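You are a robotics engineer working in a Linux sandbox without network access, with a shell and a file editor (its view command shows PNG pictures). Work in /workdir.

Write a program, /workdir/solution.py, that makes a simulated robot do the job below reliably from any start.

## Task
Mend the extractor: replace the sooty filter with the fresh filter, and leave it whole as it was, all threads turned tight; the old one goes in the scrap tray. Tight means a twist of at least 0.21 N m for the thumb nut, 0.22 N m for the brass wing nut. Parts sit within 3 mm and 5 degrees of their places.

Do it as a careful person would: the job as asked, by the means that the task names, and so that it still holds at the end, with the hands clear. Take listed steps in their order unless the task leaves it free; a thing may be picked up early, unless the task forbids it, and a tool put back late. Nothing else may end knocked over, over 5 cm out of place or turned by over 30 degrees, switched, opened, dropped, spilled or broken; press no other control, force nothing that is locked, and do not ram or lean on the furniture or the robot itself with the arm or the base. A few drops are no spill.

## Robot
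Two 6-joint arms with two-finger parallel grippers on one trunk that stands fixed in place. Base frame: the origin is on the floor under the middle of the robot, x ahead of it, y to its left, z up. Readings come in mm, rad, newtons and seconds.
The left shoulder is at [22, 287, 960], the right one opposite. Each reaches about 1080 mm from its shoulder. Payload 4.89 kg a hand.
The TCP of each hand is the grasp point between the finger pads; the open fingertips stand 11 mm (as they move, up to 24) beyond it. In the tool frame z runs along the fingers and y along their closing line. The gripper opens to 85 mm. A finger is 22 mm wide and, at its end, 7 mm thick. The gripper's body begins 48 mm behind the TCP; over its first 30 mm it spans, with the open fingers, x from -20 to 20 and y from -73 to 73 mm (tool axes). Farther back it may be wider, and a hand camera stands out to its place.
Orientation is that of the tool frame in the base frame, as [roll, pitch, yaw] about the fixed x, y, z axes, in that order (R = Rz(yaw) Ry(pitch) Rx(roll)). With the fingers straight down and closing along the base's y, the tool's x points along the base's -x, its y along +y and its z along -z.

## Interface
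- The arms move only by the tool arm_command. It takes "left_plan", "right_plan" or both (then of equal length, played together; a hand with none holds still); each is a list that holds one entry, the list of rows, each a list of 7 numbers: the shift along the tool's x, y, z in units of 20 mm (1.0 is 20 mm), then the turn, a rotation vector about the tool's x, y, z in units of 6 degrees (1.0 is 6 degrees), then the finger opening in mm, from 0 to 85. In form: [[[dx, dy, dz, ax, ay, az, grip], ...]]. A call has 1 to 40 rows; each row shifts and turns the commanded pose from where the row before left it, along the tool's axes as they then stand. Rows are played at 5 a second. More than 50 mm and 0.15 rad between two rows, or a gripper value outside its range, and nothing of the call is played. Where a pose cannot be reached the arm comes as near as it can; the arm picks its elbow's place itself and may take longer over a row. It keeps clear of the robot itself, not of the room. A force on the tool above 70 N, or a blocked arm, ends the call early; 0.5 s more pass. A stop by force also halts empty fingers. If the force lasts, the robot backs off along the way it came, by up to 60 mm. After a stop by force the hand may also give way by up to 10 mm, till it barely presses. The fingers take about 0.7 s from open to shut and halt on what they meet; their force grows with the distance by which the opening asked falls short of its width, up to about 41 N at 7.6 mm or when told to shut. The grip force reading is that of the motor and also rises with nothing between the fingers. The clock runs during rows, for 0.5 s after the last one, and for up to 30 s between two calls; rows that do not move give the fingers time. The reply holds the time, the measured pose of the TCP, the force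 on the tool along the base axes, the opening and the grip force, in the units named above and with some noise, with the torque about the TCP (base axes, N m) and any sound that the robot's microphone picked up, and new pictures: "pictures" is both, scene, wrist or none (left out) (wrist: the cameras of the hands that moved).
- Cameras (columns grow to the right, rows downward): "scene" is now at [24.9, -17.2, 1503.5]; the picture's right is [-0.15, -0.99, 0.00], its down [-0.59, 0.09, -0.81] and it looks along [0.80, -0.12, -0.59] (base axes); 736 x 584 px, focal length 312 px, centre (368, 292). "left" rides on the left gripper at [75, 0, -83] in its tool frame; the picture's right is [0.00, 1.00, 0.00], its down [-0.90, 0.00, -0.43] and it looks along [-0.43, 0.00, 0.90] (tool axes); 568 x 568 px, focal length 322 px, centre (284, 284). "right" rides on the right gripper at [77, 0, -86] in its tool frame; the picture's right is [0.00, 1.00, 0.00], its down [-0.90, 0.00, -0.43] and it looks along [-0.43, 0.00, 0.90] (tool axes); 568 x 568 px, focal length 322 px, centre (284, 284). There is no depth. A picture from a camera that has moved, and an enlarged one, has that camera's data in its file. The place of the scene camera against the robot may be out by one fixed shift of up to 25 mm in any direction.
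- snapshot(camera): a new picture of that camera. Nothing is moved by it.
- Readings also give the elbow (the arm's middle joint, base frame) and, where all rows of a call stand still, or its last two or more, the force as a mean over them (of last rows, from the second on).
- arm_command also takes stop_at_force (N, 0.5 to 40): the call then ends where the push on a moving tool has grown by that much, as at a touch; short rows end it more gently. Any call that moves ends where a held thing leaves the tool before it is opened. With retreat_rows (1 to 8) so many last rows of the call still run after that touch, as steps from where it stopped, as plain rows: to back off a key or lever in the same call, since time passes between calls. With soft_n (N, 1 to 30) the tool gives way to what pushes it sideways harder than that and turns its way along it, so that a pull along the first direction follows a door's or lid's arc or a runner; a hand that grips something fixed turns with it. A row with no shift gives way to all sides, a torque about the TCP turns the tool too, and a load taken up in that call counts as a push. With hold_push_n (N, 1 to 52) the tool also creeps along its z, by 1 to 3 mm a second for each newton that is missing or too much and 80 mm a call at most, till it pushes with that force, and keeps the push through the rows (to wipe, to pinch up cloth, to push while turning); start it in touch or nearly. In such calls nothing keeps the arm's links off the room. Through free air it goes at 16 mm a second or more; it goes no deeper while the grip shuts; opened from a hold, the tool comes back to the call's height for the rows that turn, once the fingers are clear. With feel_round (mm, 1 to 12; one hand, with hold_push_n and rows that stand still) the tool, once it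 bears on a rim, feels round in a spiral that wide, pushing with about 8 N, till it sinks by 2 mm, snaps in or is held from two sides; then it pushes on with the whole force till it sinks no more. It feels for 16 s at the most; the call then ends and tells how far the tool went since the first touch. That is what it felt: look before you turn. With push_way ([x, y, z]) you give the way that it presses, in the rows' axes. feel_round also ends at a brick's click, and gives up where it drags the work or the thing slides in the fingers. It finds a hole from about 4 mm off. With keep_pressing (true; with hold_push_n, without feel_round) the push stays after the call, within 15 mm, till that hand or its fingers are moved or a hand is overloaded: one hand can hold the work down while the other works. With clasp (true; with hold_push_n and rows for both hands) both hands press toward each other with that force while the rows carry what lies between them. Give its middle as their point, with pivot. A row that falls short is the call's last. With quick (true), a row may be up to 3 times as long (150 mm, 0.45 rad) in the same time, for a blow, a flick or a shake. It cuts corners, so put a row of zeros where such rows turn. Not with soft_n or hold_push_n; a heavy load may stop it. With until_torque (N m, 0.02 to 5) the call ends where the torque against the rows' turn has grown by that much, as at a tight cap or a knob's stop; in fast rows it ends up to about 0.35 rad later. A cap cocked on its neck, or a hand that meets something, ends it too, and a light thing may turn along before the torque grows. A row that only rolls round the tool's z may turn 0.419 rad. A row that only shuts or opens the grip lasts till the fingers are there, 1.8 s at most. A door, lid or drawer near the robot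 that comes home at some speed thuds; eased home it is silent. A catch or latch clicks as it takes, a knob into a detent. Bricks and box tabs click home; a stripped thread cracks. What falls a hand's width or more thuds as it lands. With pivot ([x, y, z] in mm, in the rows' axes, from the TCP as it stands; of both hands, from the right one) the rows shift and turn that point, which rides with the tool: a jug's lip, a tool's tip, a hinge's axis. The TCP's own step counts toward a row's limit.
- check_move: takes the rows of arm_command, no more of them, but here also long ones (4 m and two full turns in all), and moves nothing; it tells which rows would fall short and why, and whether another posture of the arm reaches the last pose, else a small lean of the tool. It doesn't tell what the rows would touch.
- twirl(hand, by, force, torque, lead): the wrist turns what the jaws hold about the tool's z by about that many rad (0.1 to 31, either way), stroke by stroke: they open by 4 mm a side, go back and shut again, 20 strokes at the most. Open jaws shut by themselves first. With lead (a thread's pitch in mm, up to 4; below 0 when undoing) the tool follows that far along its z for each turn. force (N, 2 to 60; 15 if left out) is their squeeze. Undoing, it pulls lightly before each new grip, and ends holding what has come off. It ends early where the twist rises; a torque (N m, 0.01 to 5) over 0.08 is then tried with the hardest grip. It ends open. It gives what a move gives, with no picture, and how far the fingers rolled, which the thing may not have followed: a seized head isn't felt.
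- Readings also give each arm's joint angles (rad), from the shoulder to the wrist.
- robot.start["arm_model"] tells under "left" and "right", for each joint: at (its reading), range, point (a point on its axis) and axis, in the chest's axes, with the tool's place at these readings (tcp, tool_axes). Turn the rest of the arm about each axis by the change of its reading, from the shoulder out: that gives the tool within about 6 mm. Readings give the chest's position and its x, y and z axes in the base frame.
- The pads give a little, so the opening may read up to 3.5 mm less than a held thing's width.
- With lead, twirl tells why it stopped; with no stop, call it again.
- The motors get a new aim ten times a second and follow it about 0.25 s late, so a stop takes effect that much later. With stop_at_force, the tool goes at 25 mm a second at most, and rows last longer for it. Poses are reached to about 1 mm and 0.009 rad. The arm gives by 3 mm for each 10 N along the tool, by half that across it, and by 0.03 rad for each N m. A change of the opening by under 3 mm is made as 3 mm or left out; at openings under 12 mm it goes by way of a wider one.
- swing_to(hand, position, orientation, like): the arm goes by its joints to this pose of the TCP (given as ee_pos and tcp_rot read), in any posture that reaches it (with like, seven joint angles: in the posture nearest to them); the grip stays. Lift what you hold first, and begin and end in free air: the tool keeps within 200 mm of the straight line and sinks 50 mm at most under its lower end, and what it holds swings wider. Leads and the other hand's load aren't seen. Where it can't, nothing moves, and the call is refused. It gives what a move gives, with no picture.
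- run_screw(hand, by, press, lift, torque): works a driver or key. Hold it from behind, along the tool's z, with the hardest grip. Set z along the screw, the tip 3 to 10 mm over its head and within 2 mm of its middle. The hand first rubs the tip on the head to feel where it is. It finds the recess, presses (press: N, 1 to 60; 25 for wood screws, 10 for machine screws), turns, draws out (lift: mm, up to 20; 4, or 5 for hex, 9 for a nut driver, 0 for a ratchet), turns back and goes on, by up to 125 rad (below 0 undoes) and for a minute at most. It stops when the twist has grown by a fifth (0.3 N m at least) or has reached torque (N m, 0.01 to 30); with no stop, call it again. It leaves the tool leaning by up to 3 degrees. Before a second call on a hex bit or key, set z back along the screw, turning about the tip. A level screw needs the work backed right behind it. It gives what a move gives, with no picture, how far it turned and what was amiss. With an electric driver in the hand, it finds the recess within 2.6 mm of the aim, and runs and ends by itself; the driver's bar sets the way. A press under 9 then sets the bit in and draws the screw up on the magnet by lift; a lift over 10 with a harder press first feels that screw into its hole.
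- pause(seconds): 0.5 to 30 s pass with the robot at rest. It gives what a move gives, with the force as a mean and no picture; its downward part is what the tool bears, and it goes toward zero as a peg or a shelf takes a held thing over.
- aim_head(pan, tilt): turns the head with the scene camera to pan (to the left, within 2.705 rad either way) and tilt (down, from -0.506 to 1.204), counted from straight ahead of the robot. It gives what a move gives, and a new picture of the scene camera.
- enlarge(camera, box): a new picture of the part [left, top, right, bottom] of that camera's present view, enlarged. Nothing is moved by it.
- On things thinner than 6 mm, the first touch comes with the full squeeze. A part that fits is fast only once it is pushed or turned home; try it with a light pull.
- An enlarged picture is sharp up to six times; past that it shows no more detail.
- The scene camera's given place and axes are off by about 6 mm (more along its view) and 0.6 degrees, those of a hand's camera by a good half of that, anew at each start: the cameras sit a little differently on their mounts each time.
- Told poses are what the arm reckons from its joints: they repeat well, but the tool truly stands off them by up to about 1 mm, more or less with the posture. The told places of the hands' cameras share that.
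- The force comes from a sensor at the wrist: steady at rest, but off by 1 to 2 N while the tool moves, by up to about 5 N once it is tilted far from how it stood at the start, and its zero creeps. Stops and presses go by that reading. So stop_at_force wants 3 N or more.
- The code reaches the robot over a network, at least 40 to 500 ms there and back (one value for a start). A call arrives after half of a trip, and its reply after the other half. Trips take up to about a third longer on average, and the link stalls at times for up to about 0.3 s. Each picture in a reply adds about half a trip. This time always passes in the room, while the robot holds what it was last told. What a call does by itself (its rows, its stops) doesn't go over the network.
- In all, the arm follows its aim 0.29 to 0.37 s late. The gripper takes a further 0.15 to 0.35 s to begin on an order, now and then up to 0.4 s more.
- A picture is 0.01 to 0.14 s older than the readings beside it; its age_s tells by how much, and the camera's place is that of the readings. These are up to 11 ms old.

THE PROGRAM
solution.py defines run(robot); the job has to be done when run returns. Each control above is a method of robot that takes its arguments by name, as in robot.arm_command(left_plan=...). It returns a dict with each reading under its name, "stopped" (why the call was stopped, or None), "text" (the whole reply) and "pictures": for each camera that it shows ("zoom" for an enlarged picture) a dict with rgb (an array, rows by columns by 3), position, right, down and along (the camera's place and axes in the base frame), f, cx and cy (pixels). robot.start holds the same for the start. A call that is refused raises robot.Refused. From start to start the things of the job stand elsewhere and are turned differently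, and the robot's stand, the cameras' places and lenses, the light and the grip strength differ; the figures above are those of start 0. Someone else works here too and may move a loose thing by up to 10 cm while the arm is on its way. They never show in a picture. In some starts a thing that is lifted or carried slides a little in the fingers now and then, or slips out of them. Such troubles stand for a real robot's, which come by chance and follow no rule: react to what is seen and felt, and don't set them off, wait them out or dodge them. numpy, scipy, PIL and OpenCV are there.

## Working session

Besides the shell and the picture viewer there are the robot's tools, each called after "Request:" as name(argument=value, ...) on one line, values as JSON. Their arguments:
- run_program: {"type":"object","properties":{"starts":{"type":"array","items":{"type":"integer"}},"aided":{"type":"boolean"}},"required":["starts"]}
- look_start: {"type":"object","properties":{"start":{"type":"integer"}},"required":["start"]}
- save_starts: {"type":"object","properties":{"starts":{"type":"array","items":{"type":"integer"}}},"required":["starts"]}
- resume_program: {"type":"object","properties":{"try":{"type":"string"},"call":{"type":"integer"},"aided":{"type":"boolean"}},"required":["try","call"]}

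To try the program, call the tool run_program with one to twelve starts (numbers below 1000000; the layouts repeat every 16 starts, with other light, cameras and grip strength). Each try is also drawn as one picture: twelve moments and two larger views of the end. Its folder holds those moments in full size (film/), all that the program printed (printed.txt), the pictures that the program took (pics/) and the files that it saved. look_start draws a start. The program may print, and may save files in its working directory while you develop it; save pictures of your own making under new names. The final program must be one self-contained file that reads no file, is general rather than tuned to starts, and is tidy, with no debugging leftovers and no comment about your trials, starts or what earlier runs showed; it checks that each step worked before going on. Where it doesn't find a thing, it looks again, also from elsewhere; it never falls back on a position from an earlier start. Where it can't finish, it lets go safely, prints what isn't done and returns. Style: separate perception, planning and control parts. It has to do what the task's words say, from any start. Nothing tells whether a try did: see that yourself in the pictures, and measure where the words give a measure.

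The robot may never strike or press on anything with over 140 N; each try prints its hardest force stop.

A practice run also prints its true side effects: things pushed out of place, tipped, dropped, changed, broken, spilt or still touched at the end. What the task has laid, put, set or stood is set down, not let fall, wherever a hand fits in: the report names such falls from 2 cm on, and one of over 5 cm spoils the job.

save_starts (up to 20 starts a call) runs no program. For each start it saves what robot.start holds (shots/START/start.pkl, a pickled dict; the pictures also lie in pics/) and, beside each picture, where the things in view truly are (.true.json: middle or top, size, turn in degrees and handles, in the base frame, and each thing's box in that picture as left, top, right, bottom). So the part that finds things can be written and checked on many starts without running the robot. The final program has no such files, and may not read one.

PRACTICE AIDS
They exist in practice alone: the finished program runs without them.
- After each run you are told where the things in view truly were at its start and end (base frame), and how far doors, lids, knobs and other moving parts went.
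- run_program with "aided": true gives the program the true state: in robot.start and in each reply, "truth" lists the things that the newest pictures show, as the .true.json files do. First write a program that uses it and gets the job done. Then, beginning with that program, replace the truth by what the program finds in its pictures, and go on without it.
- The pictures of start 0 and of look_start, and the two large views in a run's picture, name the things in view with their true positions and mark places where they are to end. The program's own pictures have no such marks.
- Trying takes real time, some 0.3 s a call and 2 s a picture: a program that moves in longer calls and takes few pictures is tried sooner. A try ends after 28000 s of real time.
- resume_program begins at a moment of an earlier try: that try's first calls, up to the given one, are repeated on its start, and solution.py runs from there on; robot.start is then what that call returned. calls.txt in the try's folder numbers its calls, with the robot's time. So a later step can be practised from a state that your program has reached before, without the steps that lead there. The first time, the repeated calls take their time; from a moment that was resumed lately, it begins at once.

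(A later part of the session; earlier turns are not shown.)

```bash
cd /workdir && cat build.sh && wc -l src/* && cat src/p1_geometry.py src/p2_perception.py
```

```text
#!/bin/bash
cd /workdir
if [ "$1" = final ]; then cat src/p*.py > solution.py; else cat src/p*.py dev/hooks.py $@ > solution.py; fi
python -m py_compile solution.py && wc -l solution.py
  445 src/p1_geometry.py
  392 src/p2_perception.py
  389 src/p3_planning.py
  481 src/p4_control.py
  150 src/p5_job.py
 1857 total
"""Replace the filter of a bench fume extractor with a two-armed robot.

The file has five parts: geometry (poses and models of the things), perception
(poses from pictures), planning (reach, clearance, grasps, routes), control
(arm motions and hand skills) and the job itself. Units are mm, rad, N and N m.
"""
import itertools
from contextlib import suppress
from dataclasses import dataclass, replace
from functools import cached_property, lru_cache, partial, reduce

import cv2
import numpy as np
from scipy.ndimage import median_filter
from scipy.spatial.transform import Rotation

# =============================================================================
# Geometry
# =============================================================================

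DEG = np.pi / 180
X, Y, Z = np.eye(3)


class Trouble(Exception):
    """A step did not work out."""


class NoWay(Trouble):
    """An arm has no clear way to a pose."""


def pose(place=(0, 0, 0), axes=np.eye(3)):
    T = np.eye(4)
    T[:3, :3], T[:3, 3] = axes, place
    return T


def turn(axis, angle):
    return Rotation.from_rotvec(np.asarray(axis, float) * angle).as_matrix()


def upright(place, yaw=0.0):
    return pose(place, turn(Z, yaw))


def inverse(T):
    return pose(-T[:3, :3].T @ T[:3, 3], T[:3, :3].T)


def apply(T, points):
    return np.asarray(points, float) @ T[:3, :3].T + T[:3, 3]


def shifted(T, by):
    return pose(T[:3, 3] + by, T[:3, :3])


def place_of(T):
    return T[:3, 3].copy()


def yaw_of(T):
    return np.arctan2(T[1, 0] - T[0, 1], T[0, 0] + T[1, 1])


def tilt_of(T):
    return np.arccos(np.clip(T[2, 2], -1, 1))


def gap_between(A, B):
    return np.linalg.norm(A[:3, 3] - B[:3, 3])


def swung(T, about, angle):
    """A pose turned about the vertical through a point."""
    return upright(about, angle) @ shifted(T, -np.asarray(about))


def wrap(angle, period=2 * np.pi):
    return (angle + period / 2) % period - period / 2


def spread(start, end, spacing):
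    """Points at even spacing on a line, without its ends."""
    count = max(1, int(round(np.linalg.norm(end - start) / spacing)))
    return start + np.outer((np.arange(count) + 0.5) / count, end - start)


def lines(ends, spacing):
    """Points and tangents on straight edges."""
    runs = [spread(a, b, spacing) for a, b in ends]
    ways = [np.tile((b - a) / np.linalg.norm(b - a), (len(run), 1)) for (a, b), run in zip(ends, runs)]
    return list(zip(runs, ways))


class Frustum:
    """A cylinder or cut cone on the z axis through `at`, with an optional bore."""

    def __init__(self, low, high, radius, top_radius=None, bore=0.0, at=(0, 0)):
        self.low, self.high, self.bore = low, high, bore
        self.radii = (radius, radius if top_radius is None else top_radius)
        self.at = np.array([*at, 0.0])

    def distance(self, points):
        r = np.hypot(points[..., 0] - self.at[0], points[..., 1] - self.at[1])
        z = points[..., 2]
        radial = r - np.interp(z, (self.low, self.high), self.radii)
        if self.bore:
            radial = np.maximum(radial, self.bore - r)
        return np.maximum(radial, np.maximum(self.low - z, z - self.high))

    def ring(self, radius, height, spacing):
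        angles = np.linspace(0, 2 * np.pi, max(10, int(2 * np.pi * radius / spacing)), endpoint=False)
        out = np.c_[np.cos(angles), np.sin(angles), 0 * angles]
        return self.at + radius * out + height * Z, np.cross(Z, out)

    def contours(self, eye, spacing):
        found = [self.ring(r, z, spacing) for r, z in zip(self.radii, (self.low, self.high))]
        if self.bore:
            found += [self.ring(self.bore, z, spacing) for z in (self.low, self.high)]
        ex, ey, ez = eye - self.at
        slope = (self.radii[1] - self.radii[0]) / (self.high - self.low)
        ratio = (self.radii[0] + slope * (ez - self.low)) / max(np.hypot(ex, ey), 1e-6)
        if abs(ratio) < 1:
            for side in (-1, 1):
                out = turn(Z, np.arctan2(ey, ex) + side * np.arccos(ratio))[:, 0]
                ends = [self.at + r * out + z * Z for r, z in zip(self.radii, (self.low, self.high))]
                found += lines([ends], spacing)
        return found

    def skin(self, spacing):
        heights = np.linspace(self.low, self.high, 2 + int((self.high - self.low) / spacing))
        return np.vstack([self.ring(np.interp(z, (self.low, self.high), self.radii), z, spacing)[0] for z in heights])


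class Prism:
    """A convex polygon (anticlockwise, in the xy plane of `frame`) drawn out along z."""

    def __init__(self, corners, low, high, frame=np.eye(4)):
        corners = np.array(corners, float)
        sides = np.roll(corners, -1, 0) - corners
        normals = np.c_[sides[:, 1], -sides[:, 0], 0 * sides[:, 0]] / np.hypot(*sides.T)[:, None]
        self.faces = [apply(frame, np.c_[corners, np.full(len(corners), z)]) for z in (low, high)]
        self.normals = np.vstack([normals, -Z, Z]) @ frame[:3, :3].T
        self.offsets = np.sum(self.normals * np.vstack([self.faces[0], self.faces[0][0], self.faces[1][0]]), 1)

    def distance(self, points):
        return reduce(np.maximum, (points @ normal - offset for normal, offset in zip(self.normals, self.offsets)))

    def contours(self, eye, spacing):
        ends = [pair for face in self.faces for pair in zip(face, np.roll(face, -1, 0))]
        return lines(ends + list(zip(*self.faces)), spacing)

    def skin(self, spacing):
        return np.vstack(self.faces + [points for points, _ in self.contours(None, spacing)])


class Basin(Prism):
    """A prism that is hollow, with thin walls, and open at the top."""

    def distance(self, points):
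        outside = [points @ normal - offset for normal, offset in zip(self.normals, self.offsets)]
        return np.maximum(reduce(np.maximum, outside), -2.5 - reduce(np.maximum, outside[:-1]))


def box(xs, ys, zs, frame=np.eye(4)):
    (x0, x1), (y0, y1) = sorted(xs), sorted(ys)
    return Prism([(x0, y0), (x1, y0), (x1, y1), (x0, y1)], *zs, frame)


class Shape:
    """A thing's model: a union of simple solids, its main colour, and whether it looks alike all round."""

    def __init__(self, solids, colour=None, is_round=False):
        self.solids, self.colour, self.is_round = solids, colour, is_round

    def distance(self, points):
        """Signed distance; too small, never too large, near corners."""
        return reduce(np.minimum, (solid.distance(points) for solid in self.solids))

    @cached_property
    def skin(self):
        return np.vstack(self.solid_skins)

    @cached_property
    def solid_skins(self):
        return [solid.skin(7.0) for solid in self.solids]

    @cached_property
    def middle(self):
        return (self.skin.min(0) + self.skin.max(0)) / 2

    @cached_property
    def size(self):
        return np.linalg.norm(self.skin - self.middle, axis=1).max()

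    @cached_property
    def core(self):
        """Points well inside the main solid."""
        skin = self.solid_skins[0]
        skin = skin[np.linspace(0, len(skin) - 1, 40).astype(int)]
        return skin.mean(0) + 0.7 * (skin - skin.mean(0))

    def resting(self, tilt, roll=0.0):
        """The pose on the plane z = 0, tipped towards x, with the middle over the origin."""
        axes = turn(Y, tilt) @ turn(Z, roll)
        return pose(np.append(-(axes @ self.middle)[:2], -(self.skin @ axes[2]).min()), axes)


@dataclass(eq=False)
class Body:
    shape: Shape
    pose: np.ndarray

    def distance(self, points):
        return self.shape.distance(apply(inverse(self.pose), points))

    def nearness(self, coordinates, limit):
        """The distance, up to a limit, of many points given as arrays of x, y and z."""
        def within(values, skin):
            bounds = zip(values, skin.min(0) - limit, skin.max(0) + limit)
            return np.flatnonzero(reduce(np.logical_and, ((v > low) & (v < high) for v, low, high in bounds)))

        flat = coordinates.reshape(3, -1)
        found = np.full(flat.shape[1], float(limit))
        near = within(flat, apply(self.pose, self.shape.skin))
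        local = self.pose[:3, :3].T @ (flat[:, near] - self.pose[:3, 3:])
        for solid, skin in zip(self.shape.solids, self.shape.solid_skins) if len(near) else ():
            nearer = within(local, skin)
            found[near[nearer]] = np.minimum(found[near[nearer]], solid.distance(local[:, nearer].T))
        return found.reshape(coordinates.shape[1:])

    @property
    def middle(self):
        return apply(self.pose, self.shape.middle)

    @property
    def bottom(self):
        return apply(self.pose, self.shape.skin)[:, 2].min()

    @property
    def is_tipped(self):
        return tilt_of(self.pose) > 30 * DEG

    @property
    def may_roll(self):
        return self.shape.is_round and abs(self.pose[2, 2]) < 0.3

    def agrees_with(self, other_pose):
        axes = (2,) if self.shape.is_round else (0, 2)
        turned = any(self.pose[:3, k] @ other_pose[:3, k] < np.cos(12 * DEG) for k in axes)
        return gap_between(self.pose, other_pose) < (40 if self.may_roll else 4) and not turned


# The extractor's parts. Each origin is the middle of the part's underside.
DECK = 76.0
STUD_OFFSET, STUD_TOP, ROD_TOP = 83.0, DECK + 18, DECK + 115
FLANGE, FILTER_HEIGHT, LID_HEIGHT = 4.0, 85.0, 16.0
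PITCH = 1.25
TRAY_FLOOR = 4.0


def threaded_pin(x, top):
    return [Frustum(DECK, top - 1, 4.0, at=(x, 0)), Frustum(top - 1, top, 4.0, 3.0, at=(x, 0))]


def point_symmetric(half):
    return half + [(-x, -y) for x, y in half]


def wing(yaw):
    outline = [(7, 3), (12, 4), (18, 11), (18, 20), (13.3, 21), (6.5, 11)]
    return Prism(outline, -2, 2, pose(axes=turn(Z, yaw) @ turn(X, np.pi / 2)))


CASE = Shape([box((-106.7, 106.7), (-64.2, 64.2), (0.8, DECK - 0.8))], 'teal')
HOUSING = Shape(CASE.solids + threaded_pin(0, ROD_TOP) + threaded_pin(-STUD_OFFSET, STUD_TOP)
                + threaded_pin(STUD_OFFSET, STUD_TOP), 'teal')
FLANGE_OUTLINE = point_symmetric([(97.7, -8), (97.7, 8), (85.5, 18), (20, 53), (-20, 53), (-85.5, 18)])
COWL = Shape([Frustum(FLANGE, 124.3, 43), Frustum(124.3, 144, 43, 25.5), Frustum(144, 172, 25.5),
              Prism(FLANGE_OUTLINE, 0, FLANGE)], 'grey')
FILTER = Shape([Frustum(5, 80, 28, bore=17), Frustum(0, 5, 29, bore=17), Frustum(80, 85, 29, bore=17)], 'dark', True)
LID = Shape([Frustum(0, 4, 29, bore=5), Frustum(4, LID_HEIGHT, 14, bore=5)], 'grey', True)
THUMB_NUT = Shape([Frustum(5, 18, 14.7, bore=4.4), Frustum(0, 5, 9, bore=4.4)], 'dark', True)
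WING_NUT = Shape([Frustum(0, 10.5, 8.3, bore=4.4), wing(0), wing(np.pi)], 'brass')
TRAY = Shape([Basin(point_symmetric([(57, -62), (57, 62), (52, 67), (-52, 67)]), 2, 29.5)], 'red')
CLOSED_EXTRACTOR = Shape(CASE.solids + [Frustum(DECK + solid.low, DECK + solid.high, *solid.radii)
                                        for solid in COWL.solids[:3]], 'teal')
# The bench top, and the zones behind and beside the extractor that the arms keep out of.
BENCH_TOP = Shape([box((-900, 900), (-500, 340), (-60, 0))])
KEEP_OUT = [Shape([box(*extent)]) for extent in (
    ((-900, 900), (340, 400), (-60, 900)), ((-500, 500), (160, 340), (0, 250)), ((285, 900), (-65, 340), (0, 110)))]


@dataclass(frozen=True)
class Tumble:
    """How a kind of part lies when it has tipped over, and how it is stood up again. Angles in degrees."""
    rests: tuple  # pairs of tilt and roll
    width: float  # between the fingers
    waist: float  # where it is gripped, from its underside
    tilts: tuple  # at which it may be let go, best first


@dataclass(frozen=True)
class Kind:
    """How a kind of part is held, and how it sits on the extractor."""
    shape: Shape
    tumble: Tumble
    width: float       # between the fingers
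    opening: int       # of the fingers before the grip
    floor: float       # height of the fingertips over the part's underside
    rise: float        # lift that frees it from what it sits over
    rim: float         # height over its seat at which it catches when off centre
    lead: float = 0.0  # height over its seat at which a nut rests before it is turned
    tight: float = 0.0  # least twist that a nut must be given
    firm: float = 0.0  # twist that is aimed at


COWL_TUMBLE = Tumble(((96, 60), (96, 90), (96, 120)), 51, 158, (0,))
FILTER_TUMBLE = Tumble(((90, 0),), 58, 55, (0, 10))
LID_TUMBLE = Tumble(((180, 0),), 58, 2, (45, 55, 63, 70))
THUMB_TUMBLE = Tumble(((90, 0), (180, 0)), 29.5, 12, (0, 12, 22, 30, 90))
WING_TUMBLE = Tumble(((90, 72), (90, 90), (90, 108), (123, 90)), 36, 15, (0, 12, 22, 30, 90))
COWL_KIND = Kind(COWL, COWL_TUMBLE, 51, 85, 145, 119, STUD_TOP - DECK)
FILTER_KIND = Kind(FILTER, FILTER_TUMBLE, 58, 85, 60, ROD_TOP - DECK, 8)
LID_KIND = Kind(LID, LID_TUMBLE, 28, 54, 6.5, 30, 30)
THUMB_KIND = Kind(THUMB_NUT, THUMB_TUMBLE, 29.5, 46, 4.3, 14, 14, 7.5, 0.21, 0.36)
WING_KIND = Kind(WING_NUT, WING_TUMBLE, 16.5, 46, 3, 14, 14, 7.5, 0.22, 0.39)


@dataclass(eq=False)
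class Part(Body):
    name: str
    kind: Kind
    seat: np.ndarray      # in the housing's frame
    state: str            # 'seated', 'screwed', 'held', 'loose', 'fallen' or 'lost'
    raised: float = 0.0   # how far a nut stands over its seat
    twist: float = 0.0    # the greatest that a nut has been given

    @property
    def width(self):
        return self.kind.tumble.width if self.is_tipped else self.kind.width

    @property
    def opening(self):
        return min(round(self.width) + (40 if self.may_roll else 24), 85) if self.is_tipped else self.kind.opening


class World:
    """What the robot knows of the bench and the things on it."""

    def __init__(self, housing_pose):
        def part(name, kind, x, z, state='seated'):
            return Part(kind.shape, housing_pose @ pose((x, 0, z)), name, kind, pose((x, 0, z)), state)

        self.housing = Body(HOUSING, housing_pose)
        self.tray = None
        self.bench = None
        self.wing_nuts = [part(f'{side} wing nut', WING_KIND, x, DECK + FLANGE, 'screwed')
                          for side, x in (('right', STUD_OFFSET), ('left', -STUD_OFFSET))]
        self.cowl = part('cowl', COWL_KIND, 0, DECK)
        self.thumb_nut = part('thumb nut', THUMB_KIND, 0, DECK + FILTER_HEIGHT + LID_HEIGHT, 'screwed')
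        self.lid = part('lid', LID_KIND, 0, DECK + FILTER_HEIGHT)
        self.old_filter = part('sooty filter', FILTER_KIND, 0, DECK)
        self.new_filter = part('fresh filter', FILTER_KIND, 0, DECK, 'lost')
        self.parts = [*self.wing_nuts, self.cowl, self.thumb_nut, self.lid, self.old_filter, self.new_filter]

    def place_housing(self, new_pose):
        """Note where the housing is, with all that is on it."""
< truncated lines 382-576 >
...EPLICATE) / 3
    slope = np.linalg.norm(profile[:, 2:] - profile[:, :-2], axis=2) / 2
    before, here, after = slope[:, :-2], slope[:, 1:-1], slope[:, 2:]
    spot = offsets[2:-2] + 0.5 * (after - before) / np.maximum(2 * here - before - after, 1e-6)
    strength = np.where((here >= before) & (here > after), here ** 2 / (here ** 2 + 0.025 ** 2), 0)
    best = np.argmax(strength * np.exp(-2 * np.minimum((spot / reach[:, None]) ** 2, 50)), 1)[:, None]
    return np.take_along_axis(spot, best, 1)[:, 0], np.take_along_axis(strength, best, 1)[:, 0]


@dataclass
class Sighting:
    pose: np.ndarray
    support: float


def best_of(sightings):
    return max(sightings, key=lambda sighting: sighting.support, default=Sighting(np.eye(4), 0.0))


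def fit(body, view, doubt, others, reach, start):
    """Move a body from a starting pose until its contours lie on a picture's edges.

    `doubt` is the uncertainty of the body's given pose: three shifts and three
    turns about its middle. `reach` is the first search width.
    """
    doubt, shape, T = np.asarray(doubt, float), body.shape, start
    for round_ in range(9):
        if round_ % 4 == 0:
            points, tangents = outline(Body(shape, T), view, others)
        if len(points) < 8:
            return Sighting(T, 0.0)
        world, middle = apply(T, points), apply(T, shape.middle)
        pixels, normals, grain = picture_normals(view, world, tangents @ T[:3, :3].T)
        noise = np.hypot(max(0.15, shape.size / 250), 0.5 * grain)
        width = np.maximum(reach * 0.65 ** round_, 3 * noise)
        offset, strength = nearest_edges(view, pixels, normals, width / grain)
        miss = offset * grain
        across = np.column_stack([np.sum((view.project(world + 0.1 * axis)[0] - pixels) * normals, 1)
                                  for axis in (X, Y, Z)]) * grain[:, None] / 0.1
        agreement = strength * np.maximum(1 - (miss / width) ** 2, 0) ** 2
        J = np.c_[across, np.cross(world - middle, across)] * doubt
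        weight = agreement / noise ** 2 * min(1, 30 / len(points))
        drift = np.r_[middle - body.middle, Rotation.from_matrix(T[:3, :3] @ body.pose[:3, :3].T).as_rotvec()]
        step = doubt * np.linalg.solve(J.T @ (J * weight[:, None]) + np.eye(6),
                                       J.T @ (weight * miss) - drift / np.where(doubt > 0, doubt, np.inf))
        T = pose(middle + step[:3], turn(step[3:], 1)) @ shifted(T, -middle)
    return Sighting(T, agreement.mean())


def disc(radius, spacing):
    ticks = np.arange(-int(radius / spacing), int(radius / spacing) + 1) * spacing
    xs, ys = np.meshgrid(ticks, ticks)
    inside = np.hypot(xs, ys) <= radius
    return np.c_[xs[inside], ys[inside], 0 * xs[inside]]


def peaks(scores, places, apart, count):
    """Indices of the best scores whose places lie apart."""
    scores, found = scores.copy(), []
    while len(found) < count and scores.max(initial=-np.inf) > -np.inf:
        found.append(int(np.argmax(scores)))
        scores[np.linalg.norm(places - places[found[-1]], axis=1) < apart] = -np.inf
    return found


def colour_spots(body, view, radius, count):
    """Poses within a radius, not behind the hand, at which the view has the body's colour and less of it all round."""
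    shifts = disc(radius, max(body.shape.size / 8, radius / 60))
    core = apply(body.pose, body.shape.core)
    ring = body.middle + Frustum(0, 1, 1).ring(1.3 * body.shape.size, 0, body.shape.size / 3)[0] @ view.camera[:3, :3].T
    inside, around = (view.colour_at(body.shape.colour, points + shifts[:, None]).mean(1) for points in (core, ring))
    shifts, scores = shifts[inside > 0.4], (inside - 0.6 * around)[inside > 0.4]
    rays = body.middle + shifts - view.eye
    sight = view.eye + np.multiply.outer(np.arange(45, 150, 4), rays / np.linalg.norm(rays, axis=1)[:, None])
    scores[view.blocks(sight, (), 0).any(0)] = -np.inf
    return [shifted(body.pose, shifts[k]) for k in peaks(scores, shifts, body.shape.size * 0.8, count)]


def search(shape, guesses, view, radius, doubt, others=()):
    """The best sighting of a shape within a radius, sideways, of one of the guessed poses."""
    spacing = max(radius / 10, 0.5)
    shifts = disc(radius, spacing)
    maps, scale = view.edge_maps(max(1.0, spacing / view.project(apply(guesses[0], shape.middle))[1] / 1.5))
    starts = []
    for guess in guesses:
        points, tangents = outline(Body(shape, guess), view, others)
        if len(points) < 8:
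            continue
        world = apply(guess, points)
        _, normals, _ = picture_normals(view, world, tangents @ guess[:3, :3].T)
        layer = np.round(np.arctan2(normals[:, 1], normals[:, 0]) / (np.pi / 8)).astype(int) % 8
        score = pick(maps, view.project(world + shifts[:, None])[0] * scale, layer).mean(1)
        starts += [(score[k], guess, shifts[k]) for k in peaks(score, shifts, 3 * spacing, 2)]
    return best_of(fit(Body(shape, guess), view, doubt, others, max(2.0, 2 * spacing), shifted(guess, shift))
                   for _, guess, shift in sorted(starts, key=lambda start: -start[0])[:3])


SURE = 0.5
STANDING, LYING, ASKEW = (5, 5, 1, 0, 0, 0.1), (5, 5, 1, 0.08, 0.08, 0.1), (5, 5, 5, 0.1, 0.1, 0.1)


class Camera:
    """The scene camera or, with an arm, that hand's camera. `shift` corrects its told place."""

    def __init__(self, robot, arm=None):
        self.robot, self.arm = robot, arm
        self.name = arm.side if arm else 'scene'
        self.lens = robot.start['pictures'][self.name]
        self.mount = inverse(self.carrier) @ camera_of(self.lens)
        self.shift = np.zeros(3)

    @property
    def carrier(self):
        return self.arm.pose if self.arm else np.eye(4)

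    def view(self, place=None, radius=None):
        """A new picture; of a place, enlarged as far as the radius around it allows."""
        window = (0, 0, 0, 0)
        if place is not None:
            whole = View(self.lens, self.carrier @ shifted(self.mount, self.shift))
            pixel, grain = whole.project(place)
            half = np.clip(radius / grain, whole.extent.min() / 14, whole.extent.min() / 2)
            pixel = np.clip(pixel, half, whole.extent - half)
            window = [int(edge) for edge in (*(pixel - half), *(pixel + half))]
        if any(window):
            picture = self.robot.enlarge(camera=self.name, box=window)['pictures']['zoom']
        else:
            picture = self.robot.snapshot(camera=self.name)['pictures'][self.name]
        carrier = camera_of(picture) @ inverse(self.mount)
        hand = Body(hand_shape(round(self.arm.width)), carrier) if self.arm else None
        return View(picture, carrier @ shifted(self.mount, self.shift), hand)

    def aim(self, place):
        """Turn the head towards a place."""
        ray = place - place_of(self.mount)
        reply = self.robot.aim_head(pan=np.arctan2(ray[1], ray[0]), tilt=np.arctan2(-ray[2], np.hypot(*ray[:2])))
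        self.mount = camera_of(reply['pictures'][self.name])

    def calibrate(self):
        """Measure a hand camera's place against the open finger pads."""
        self.shift = np.zeros(3)
        view = self.view(apply(self.arm.pose, -8 * Z), 75)
        tool = view.hand.pose
        view.camera, view.hand = inverse(tool) @ view.camera, Body(Shape(view.hand.shape.solids[2:8]), np.eye(4))
        found = search(OPEN_PADS, [pose(z * Z) for z in np.arange(-16.5, 17, 1.5)], view, 10, (3, 3, 3, 0, 0, 0))
        if found.support > 0.65:
            self.shift = -place_of(found.pose)
        return found.support > 0.65


def turnings(shape, T, most=np.pi):
    """A pose in all the turns about the vertical, up to an angle, that look different."""
    step = 7.5 * DEG if shape.size < 60 else 5 * DEG
    period = 2 * np.pi if abs(T[2, 2]) < 0.9 else step if shape.is_round else np.pi
    angles = wrap(np.arange(round(period / step)) * step, period)
    return [swung(T, apply(T, shape.middle), angle) for angle in angles if abs(angle) <= most]


def look_at(camera, body, others, radius=10):
    """Where a thing is, if it is near its known place."""
    radius = 40 if body.may_roll else radius
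    view = camera.view(body.middle, body.shape.size + radius)
    guesses = turnings(body.shape, body.pose, np.pi if body.shape.size < 30 and not body.is_tipped else 11 * DEG)
    found = search(body.shape, guesses, view, radius, STANDING if tilt_of(body.pose) < DEG else LYING, others)
    return found.pose if found.support > SURE else None


def along_sight(view, shape, T, rise):
    """A pose raised along the line of sight."""
    ray = view.eye - apply(T, shape.middle)
    return shifted(T, rise * ray / ray[2])


def likeliest(sightings, shape, view, others):
    """The sightings, best first, at which a shape would neither stand within other things nor be much hidden."""
    def is_free(T):
        core = apply(T, shape.core) + 2 * Z
        far = np.linalg.norm(view.eye - core.mean(0))
        sight = core + np.multiply.outer(np.arange(0, far - 45, 4) / far, view.eye - core)
        blocked = view.blocks(sight, others, 1.0)
        return not blocked[0].any() and blocked.any(0).mean() < 0.4

    return sorted((found for found in sightings if found.support > SURE / 2 and is_free(found.pose)),
                  key=lambda found: -found.support)


def hunt(camera, body, others, radius, height_doubt=0.0):
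    """Where a standing thing is, within a wide radius, and at its known height unless that is in doubt."""
    shape, view = body.shape, camera.view(body.middle, radius + body.shape.size)
    doubt = (15, 15, max(height_doubt / 2, np.linalg.norm(view.eye - body.middle) / 100), 0, 0, 0.1)
    spots = [T for T in colour_spots(body, view, radius, 10) if all(o.distance(apply(T, shape.middle)) > 0 for o in others)]
    rises = sorted({0, -height_doubt, height_doubt})
    rough = [search(shape, [T for rise in rises for T in turnings(shape, along_sight(view, shape, spot, rise))], view,
                    max(20, 0.4 * shape.size), doubt, others) for spot in spots[:8 if shape.size < 60 else 3]]
    for sighting in likeliest(rough, shape, view, others)[:2]:
        view = camera.view(apply(sighting.pose, shape.middle), shape.size + 15)
        found = search(shape, [sighting.pose], view, 8, doubt, others)
        if found.support > SURE:
            return along_sight(view, shape, found.pose, 0 if height_doubt else (body.pose - found.pose)[2, 3])
    return None


def look_at_seat(camera, part, seat, others):
    """How a part sits that has fallen on its pins, be it home or caught on them."""
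    heights = np.arange(part.kind.lead, part.kind.rim + 4, 6)
    guesses = [T for height in heights for T in turnings(part.shape, shifted(seat, height * Z))]
    found = search(part.shape, guesses, camera.view(apply(seat, part.shape.middle), part.shape.size + 30), 8, ASKEW, others)
    return found.pose if found.support > SURE + 0.1 else None


def hunt_fallen(camera, part, bench_height, others, radius):
    """Where and how a part lies that has fallen on the bench, into the tray or on the extractor."""
    def lies(point, rest):
        """The poses in one rest, on whatever bears the part along the line of sight to a point."""
        middle = apply(rest, shape.middle)
        for level in bench_height + np.array([FILTER_HEIGHT, DECK + FLANGE, DECK, TRAY_FLOOR, 0]):
            T = along_sight(view, shape, shifted(rest, point - middle), level + middle[2] - point[2])
            underneath = apply(T, shape.middle) - (middle[2] + 1.5) * Z + disc(4, 4)
            if level == bench_height or any(other.distance(underneath).min() < 1 for other in others):
                return turnings(shape, T)

    shape = part.shape
    rests = [shape.resting(tilt * DEG, roll * DEG) for tilt, roll in ((0, 0), *part.kind.tumble.rests)]
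    place = pose((*part.middle[:2], bench_height))
    view = camera.view(place_of(place), radius + shape.size)
    spots = [apply(T, shape.middle) for T in colour_spots(Body(shape, place), view, radius, 10 if shape.size < 60 else 4)]
    rough = [search(shape, [T for rest in rests for T in lies(spot, rest)], view, max(12, 0.5 * shape.size),
                    (15, 15, 1, 0, 0, 0.1), others) for spot in spots]
    for sighting in likeliest(rough, shape, view, others)[:2]:
        point = apply(sighting.pose, shape.middle)
        view = camera.view(point, shape.size + 15)
        close = [search(shape, lies(point, rest), view, 8, LYING if k else STANDING, others) for k, rest in enumerate(rests)]
        close[0].support += 0.05  # in doubt, a part is taken to stand upright
        found = best_of(likeliest(close, shape, view, others))
        if found.support > SURE:
            return found.pose
    return None


def look_at_load(camera, load, most_swing):
    """How a held part sits in the tool frame: as it was taken, or slid down and swung between the pads."""
    view = camera.view(apply(camera.arm.pose, load.middle), load.shape.size + 20)
    tool, doubt = view.hand.pose, (3, 3, 3, 0.02, 0.02, 0 if load.shape.is_round else 0.1)
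    slid = [shifted(tool @ pose(12 * Z, turn(Y, swing)) @ pose(-12 * Z) @ load.pose, -drop * Z)
            for swing in np.arange(-most_swing, most_swing + DEG, 4 * DEG) for drop in (-4, 0, 4, 8, 12)]
    as_taken, moved = (search(load.shape, guesses, view, 6, doubt) for guesses in ([tool @ load.pose], slid))
    found = moved if moved.support > as_taken.support + 0.05 else as_taken
    return inverse(tool) @ found.pose if found.support > SURE - 0.1 else None


class Bench:
    """A map of the bare bench top around a frame that lies on it."""
    CELL, SPAN = 4.0, 500

    def __init__(self, view, frame):
        self.frame = frame
        xs, ys = np.meshgrid(*[np.arange(-self.SPAN, self.SPAN, self.CELL) + self.CELL / 2] * 2)
        pixels = view.project(apply(frame, np.dstack([xs, ys, 0 * xs])))[0]
        tone = cv2.GaussianBlur(pick(view.tones.mean(2), pixels), (0, 0), 0.9)
        slopes = np.gradient(tone)
        long_edges = np.hypot(median_filter(slopes[0], (1, 41)), median_filter(slopes[1], (41, 1)))
        wood, near = pick(view.colours['wood'], pixels) > 0.5, np.hypot(xs, ys) < 200
        bare = wood & (np.hypot(*slopes) < 0.11) & (tone > np.median(tone[wood & near]) - 0.4)
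        _, marks, stats, _ = cv2.connectedComponentsWithStats((~bare).astype(np.uint8))
        bare = (bare | (stats[marks, cv2.CC_STAT_AREA] < 15)) & (long_edges < 0.042)
        bare = cv2.morphologyEx(bare.astype(np.uint8), cv2.MORPH_OPEN, cv2.getStructuringElement(cv2.MORPH_ELLIPSE, (9, 9)))
        _, patches = cv2.connectedComponents(bare)
        top = np.isin(patches, patches[near & (patches > 0)])
        self.rooms = cv2.distanceTransform(top.astype(np.uint8), cv2.DIST_L2, 5) * self.CELL

    def room_at(self, points):
        """The distance from points to the nearest edge or thing."""
        return pick(self.rooms, (apply(inverse(self.frame), points)[..., :2] + self.SPAN) / self.CELL)
```

```bash
cd /workdir && sed -n 378,445p src/p1_geometry.py && sed -n 1,135p src/p2_perception.py
```

```text
    @property
    def mounted_parts(self):
        return [part for part in self.parts if part.state in ('seated', 'screwed')]

    @property
    def bench_height(self):
        return self.housing.pose[2, 3]

    def is_in_tray(self, part):
        return np.all(np.abs(apply(inverse(self.tray.pose), part.middle)[:2]) < TRAY.skin.max(0)[:2] - 8)

    def is_over_seat(self, part, part_pose):
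        return np.hypot(*(part_pose - self.seat_of(part))[:2, 3]) < 15

    def seat_of(self, part):
        return self.housing.pose @ part.seat

    def things(self, but=None):
        standing = [part for part in self.parts if part.state not in ('held', 'lost')]
        return [body for body in (self.housing, self.tray, *standing) if body not in (None, but)]

    def zones(self):
        return [Body(shape, self.housing.pose) for shape in KEEP_OUT]

    def obstacles(self, but=None):
        return [*self.things(but), *self.zones(), Body(BENCH_TOP, self.housing.pose)]


def fingertip(opening):
    """How far the fingertips stand beyond the TCP."""
    return np.sqrt(57.4 ** 2 - (opening / 2 - 5.5) ** 2) - 32.9


def pads(opening):
    tip = fingertip(opening)
    return [box((-11, 11), (s * opening / 2, s * (opening / 2 + 7.5)), (tip - 37.5, tip)) for s in (-1, 1)]


def link(start, end, half_width):
    """A finger link between two (y, z) joints."""
    way = np.subtract(end, start)
    frame = pose((0, *start), turn(X, np.arctan2(-way[0], way[1])))
    return box((-half_width, half_width), (-6.5, 6.5), (-6, np.linalg.norm(way) + 6), frame)


@lru_cache(maxsize=None)
def hand_shape(opening):
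    """The gripper with its camera, in the tool frame."""
    tip = fingertip(opening)
    y, z = opening / 2 + 7.7, tip - 44.6
    swing = np.arctan2(37, 43.9) - np.arctan2(y - 13.2, z + 77.5)
    knuckle_y = 30.6 + 31.5 * np.cos(swing) + 4.1 * np.sin(swing)
    knuckle_z = -80 + 31.5 * np.sin(swing) - 4.1 * np.cos(swing)
    solids = pads(opening)
    for s in (-1, 1):
        solids += [box((-11, 11), (s * y, s * (y + 6.5)), (tip - 45, tip - 8)),
                   link((s * 13.2, -77.5), (s * y, z), 19.5),
                   link((s * knuckle_y, knuckle_z), (s * (y + 18), z - 5), 13.5)]
    camera = pose((78, 0, -90), turn(Y, -25.6 * DEG))
    return Shape(solids + [Frustum(-200, -90, 38.5), box((-30, 30), (-30, 30), (-90, -60)),
                           box((-53, -31), (-16, 16), (-113, -75)), box((-15, 15), (-15, 15), (-15, 15), camera)])


RESTING_HAND = Shape([Frustum(-300, 25, 95)])
PAD_FACE = [(10.8, -27.5), (10.8, 4.3), (9.9, 7.2), (5.8, 9.3), (-5.8, 9.3), (-9.9, 7.2), (-10.8, 4.3), (-10.8, -27.5)]
OPEN_PADS = Shape([Prism(PAD_FACE, *sorted((s * inner, s * outer)), pose(axes=turn(X, np.pi / 2)))
                   for s in (-1, 1) for inner, outer in ((42.4, 43.8), (43.8, 49.0))])


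# =============================================================================
# Perception
# =============================================================================

class View:
    """A picture with its camera, and the hand that may hide things in it."""

    def __init__(self, picture, camera=None, hand=None):
        self.rgb = np.asarray(picture['rgb'])
        self.camera = camera_of(picture) if camera is None else camera
        self.focal, self.centre = picture['f'], np.array([picture['cx'], picture['cy']], float)
        self.extent = np.array(self.rgb.shape[1::-1])
        self.hand = hand

    @property
    def eye(self):
        return self.camera[:3, 3]

    def project(self, points):
        """Pixel coordinates, and the size of a pixel at each point."""
        local = apply(inverse(self.camera), points)
        depth = np.maximum(local[..., 2:], 1.0)
        return self.centre + self.focal * local[..., :2] / depth, depth[..., 0] / self.focal

    def shows(self, pixels, border=3):
        return np.all((pixels > border) & (pixels < self.extent - border), -1)

    def blocks(self, points, others, depth):
        """Which points lie deeper than so much within the hand or other things."""
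        found = np.zeros(points.shape[:-1], bool)
        for body in filter(None, (*others, self.hand)):
            found |= body.distance(points) < -depth
        return found

    @cached_property
    def tones(self):
        return cv2.GaussianBlur(np.log(self.rgb.astype(np.float32) + 15), (0, 0), 1.0)

    @cached_property
    def colours(self):
        """For each colour name, how much each pixel is of that colour (0 to 1)."""
        red, green, blue = cv2.split(np.log(cv2.GaussianBlur(self.rgb.astype(np.float32), (0, 0), 1.2) + 4))
        warmth = red - blue
        woody = (warmth > 0.1) & (warmth < 0.55) & (green > np.log(100)) & (red > green)
        wood_warmth, wood_tone = (np.median(warmth[woody]), np.median(green[woody])) if woody.any() else (0.25, 5.2)

        def above(value, level, width):
            return np.clip((value - level) / width + 0.5, 0, 1)

        found = {'teal': above(green - red, 0.18, 0.12) * above(green - blue, -0.22, 0.1),
                 'red': above(red - green, 0.5, 0.2) * above(blue - green, -0.45, 0.2),
                 'brass': above(green - blue, 0.45, 0.2),
                 'dark': above(wood_tone - green, 0.6, 0.3)}
        plain = (1 - found['teal']) * (1 - found['red']) * (1 - found['brass'])
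        found['grey'] = plain * above(wood_warmth - warmth, 0.12, 0.08) * above(green, wood_tone - 1.2, 0.3)
        found['wood'] = plain * (1 - found['dark']) * above(warmth, wood_warmth - 0.12, 0.08)
        found['dark'] = plain * found['dark']
        return found

    def colour_at(self, name, points):
        pixels, _ = self.project(points)
        return pick(self.colours[name], pixels)

    def edge_maps(self, shrink):
        """Edge strength (0 to 1) for eight directions of the normal, in a shrunk picture."""
        size = np.maximum((self.extent / shrink).astype(int), 8)
        small = cv2.resize(self.tones, tuple(size), interpolation=cv2.INTER_AREA)
        gx, gy = (cv2.Sobel(small, cv2.CV_32F, *order) / 8 for order in ((1, 0), (0, 1)))
        slopes = [np.abs(gx * np.cos(a) + gy * np.sin(a)).max(2) for a in np.arange(8) * np.pi / 8]
        across = [np.maximum(slopes[k] - slopes[(k + 4) % 8], 0) for k in range(8)]
        return np.array([cv2.GaussianBlur(s / (s + 0.04), (0, 0), 0.8) for s in across]), size / self.extent


def camera_of(picture):
    left, _, right = np.linalg.svd(np.column_stack([picture[key] for key in ('right', 'down', 'along')]))
    return pose(picture['position'], left @ right)


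def pick(image, pixels, *layer):
    """The image's values at pixels; 0 outside it."""
    columns, rows = np.moveaxis(np.floor(pixels).astype(int), -1, 0)
    height, width = image.shape[-2:]
    inside = (columns >= 0) & (columns < width) & (rows >= 0) & (rows < height)
    return inside * image[(*layer, rows.clip(0, height - 1), columns.clip(0, width - 1))]


SIGHT_STEPS = 0.6 * 1.2 ** np.arange(34)


def outline(body, view, others=()):
    """The contour points of a body that the view can show, and their tangents, in the body's frame."""
    eye = apply(inverse(body.pose), view.eye)
    spacing = np.clip(body.shape.size / 14, 1.2, 4.0)
    points, tangents = map(np.vstack, zip(*(c for solid in body.shape.solids for c in solid.contours(eye, spacing))))
    rays = (eye - points) / np.linalg.norm(eye - points, axis=1)[:, None]
    keep = view.shows(view.project(apply(body.pose, points))[0]) & (np.abs(np.sum(rays * tangents, 1)) < 0.95)
    points, tangents, rays = points[keep], tangents[keep], rays[keep]
    steps = np.minimum(SIGHT_STEPS, np.linalg.norm(eye - body.shape.middle) - 45)
    sight = points[:, None] + rays[:, None] * steps[:, None]
    seen = body.shape.distance(sight).min(1, initial=1) > -0.1
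    seen[seen] = ~view.blocks(apply(body.pose, sight[seen, 4:]), others, 0.1).any(1)
    return points[seen], tangents[seen]


def picture_normals(view, points, tangents):
    pixels, grain = view.project(points)
    way = view.project(points + 0.1 * tangents)[0] - pixels
    return pixels, np.c_[-way[:, 1], way[:, 0]] / np.hypot(*way.T)[:, None], grain


def nearest_edges(view, pixels, normals, reach):
    """For each contour pixel the offset along its normal of the likeliest edge, and that edge's strength."""
    offsets = np.arange(-int(reach.max()) - 3, int(reach.max()) + 4)
    profile = 0
    for aside in (-2, 0, 2):
        spots = pixels[:, None] - 0.5 + offsets[:, None] * normals[:, None] + aside * (normals[:, ::-1] * (-1, 1))[:, None]
        profile = profile + cv2.remap(view.tones, spots.astype(np.float32), None, cv2.INTER_LINEAR,
                                      borderMode=cv2.BORDER_REPLICATE) / 3
    slope = np.linalg.norm(profile[:, 2:] - profile[:, :-2], axis=2) / 2
    before, here, after = slope[:, :-2], slope[:, 1:-1], slope[:, 2:]
    spot = offsets[2:-2] + 0.5 * (after - before) / np.maximum(2 * here - before - after, 1e-6)
    strength = np.where((here >= before) & (here > after), here ** 2 / (here ** 2 + 0.025 ** 2), 0)
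    best = np.argmax(strength * np.exp(-2 * np.minimum((spot / reach[:, None]) ** 2, 50)), 1)[:, None]
    return np.take_along_axis(spot, best, 1)[:, 0], np.take_along_axis(strength, best, 1)[:, 0]


@dataclass
class Sighting:
    pose: np.ndarray
    support: float


def best_of(sightings):
```

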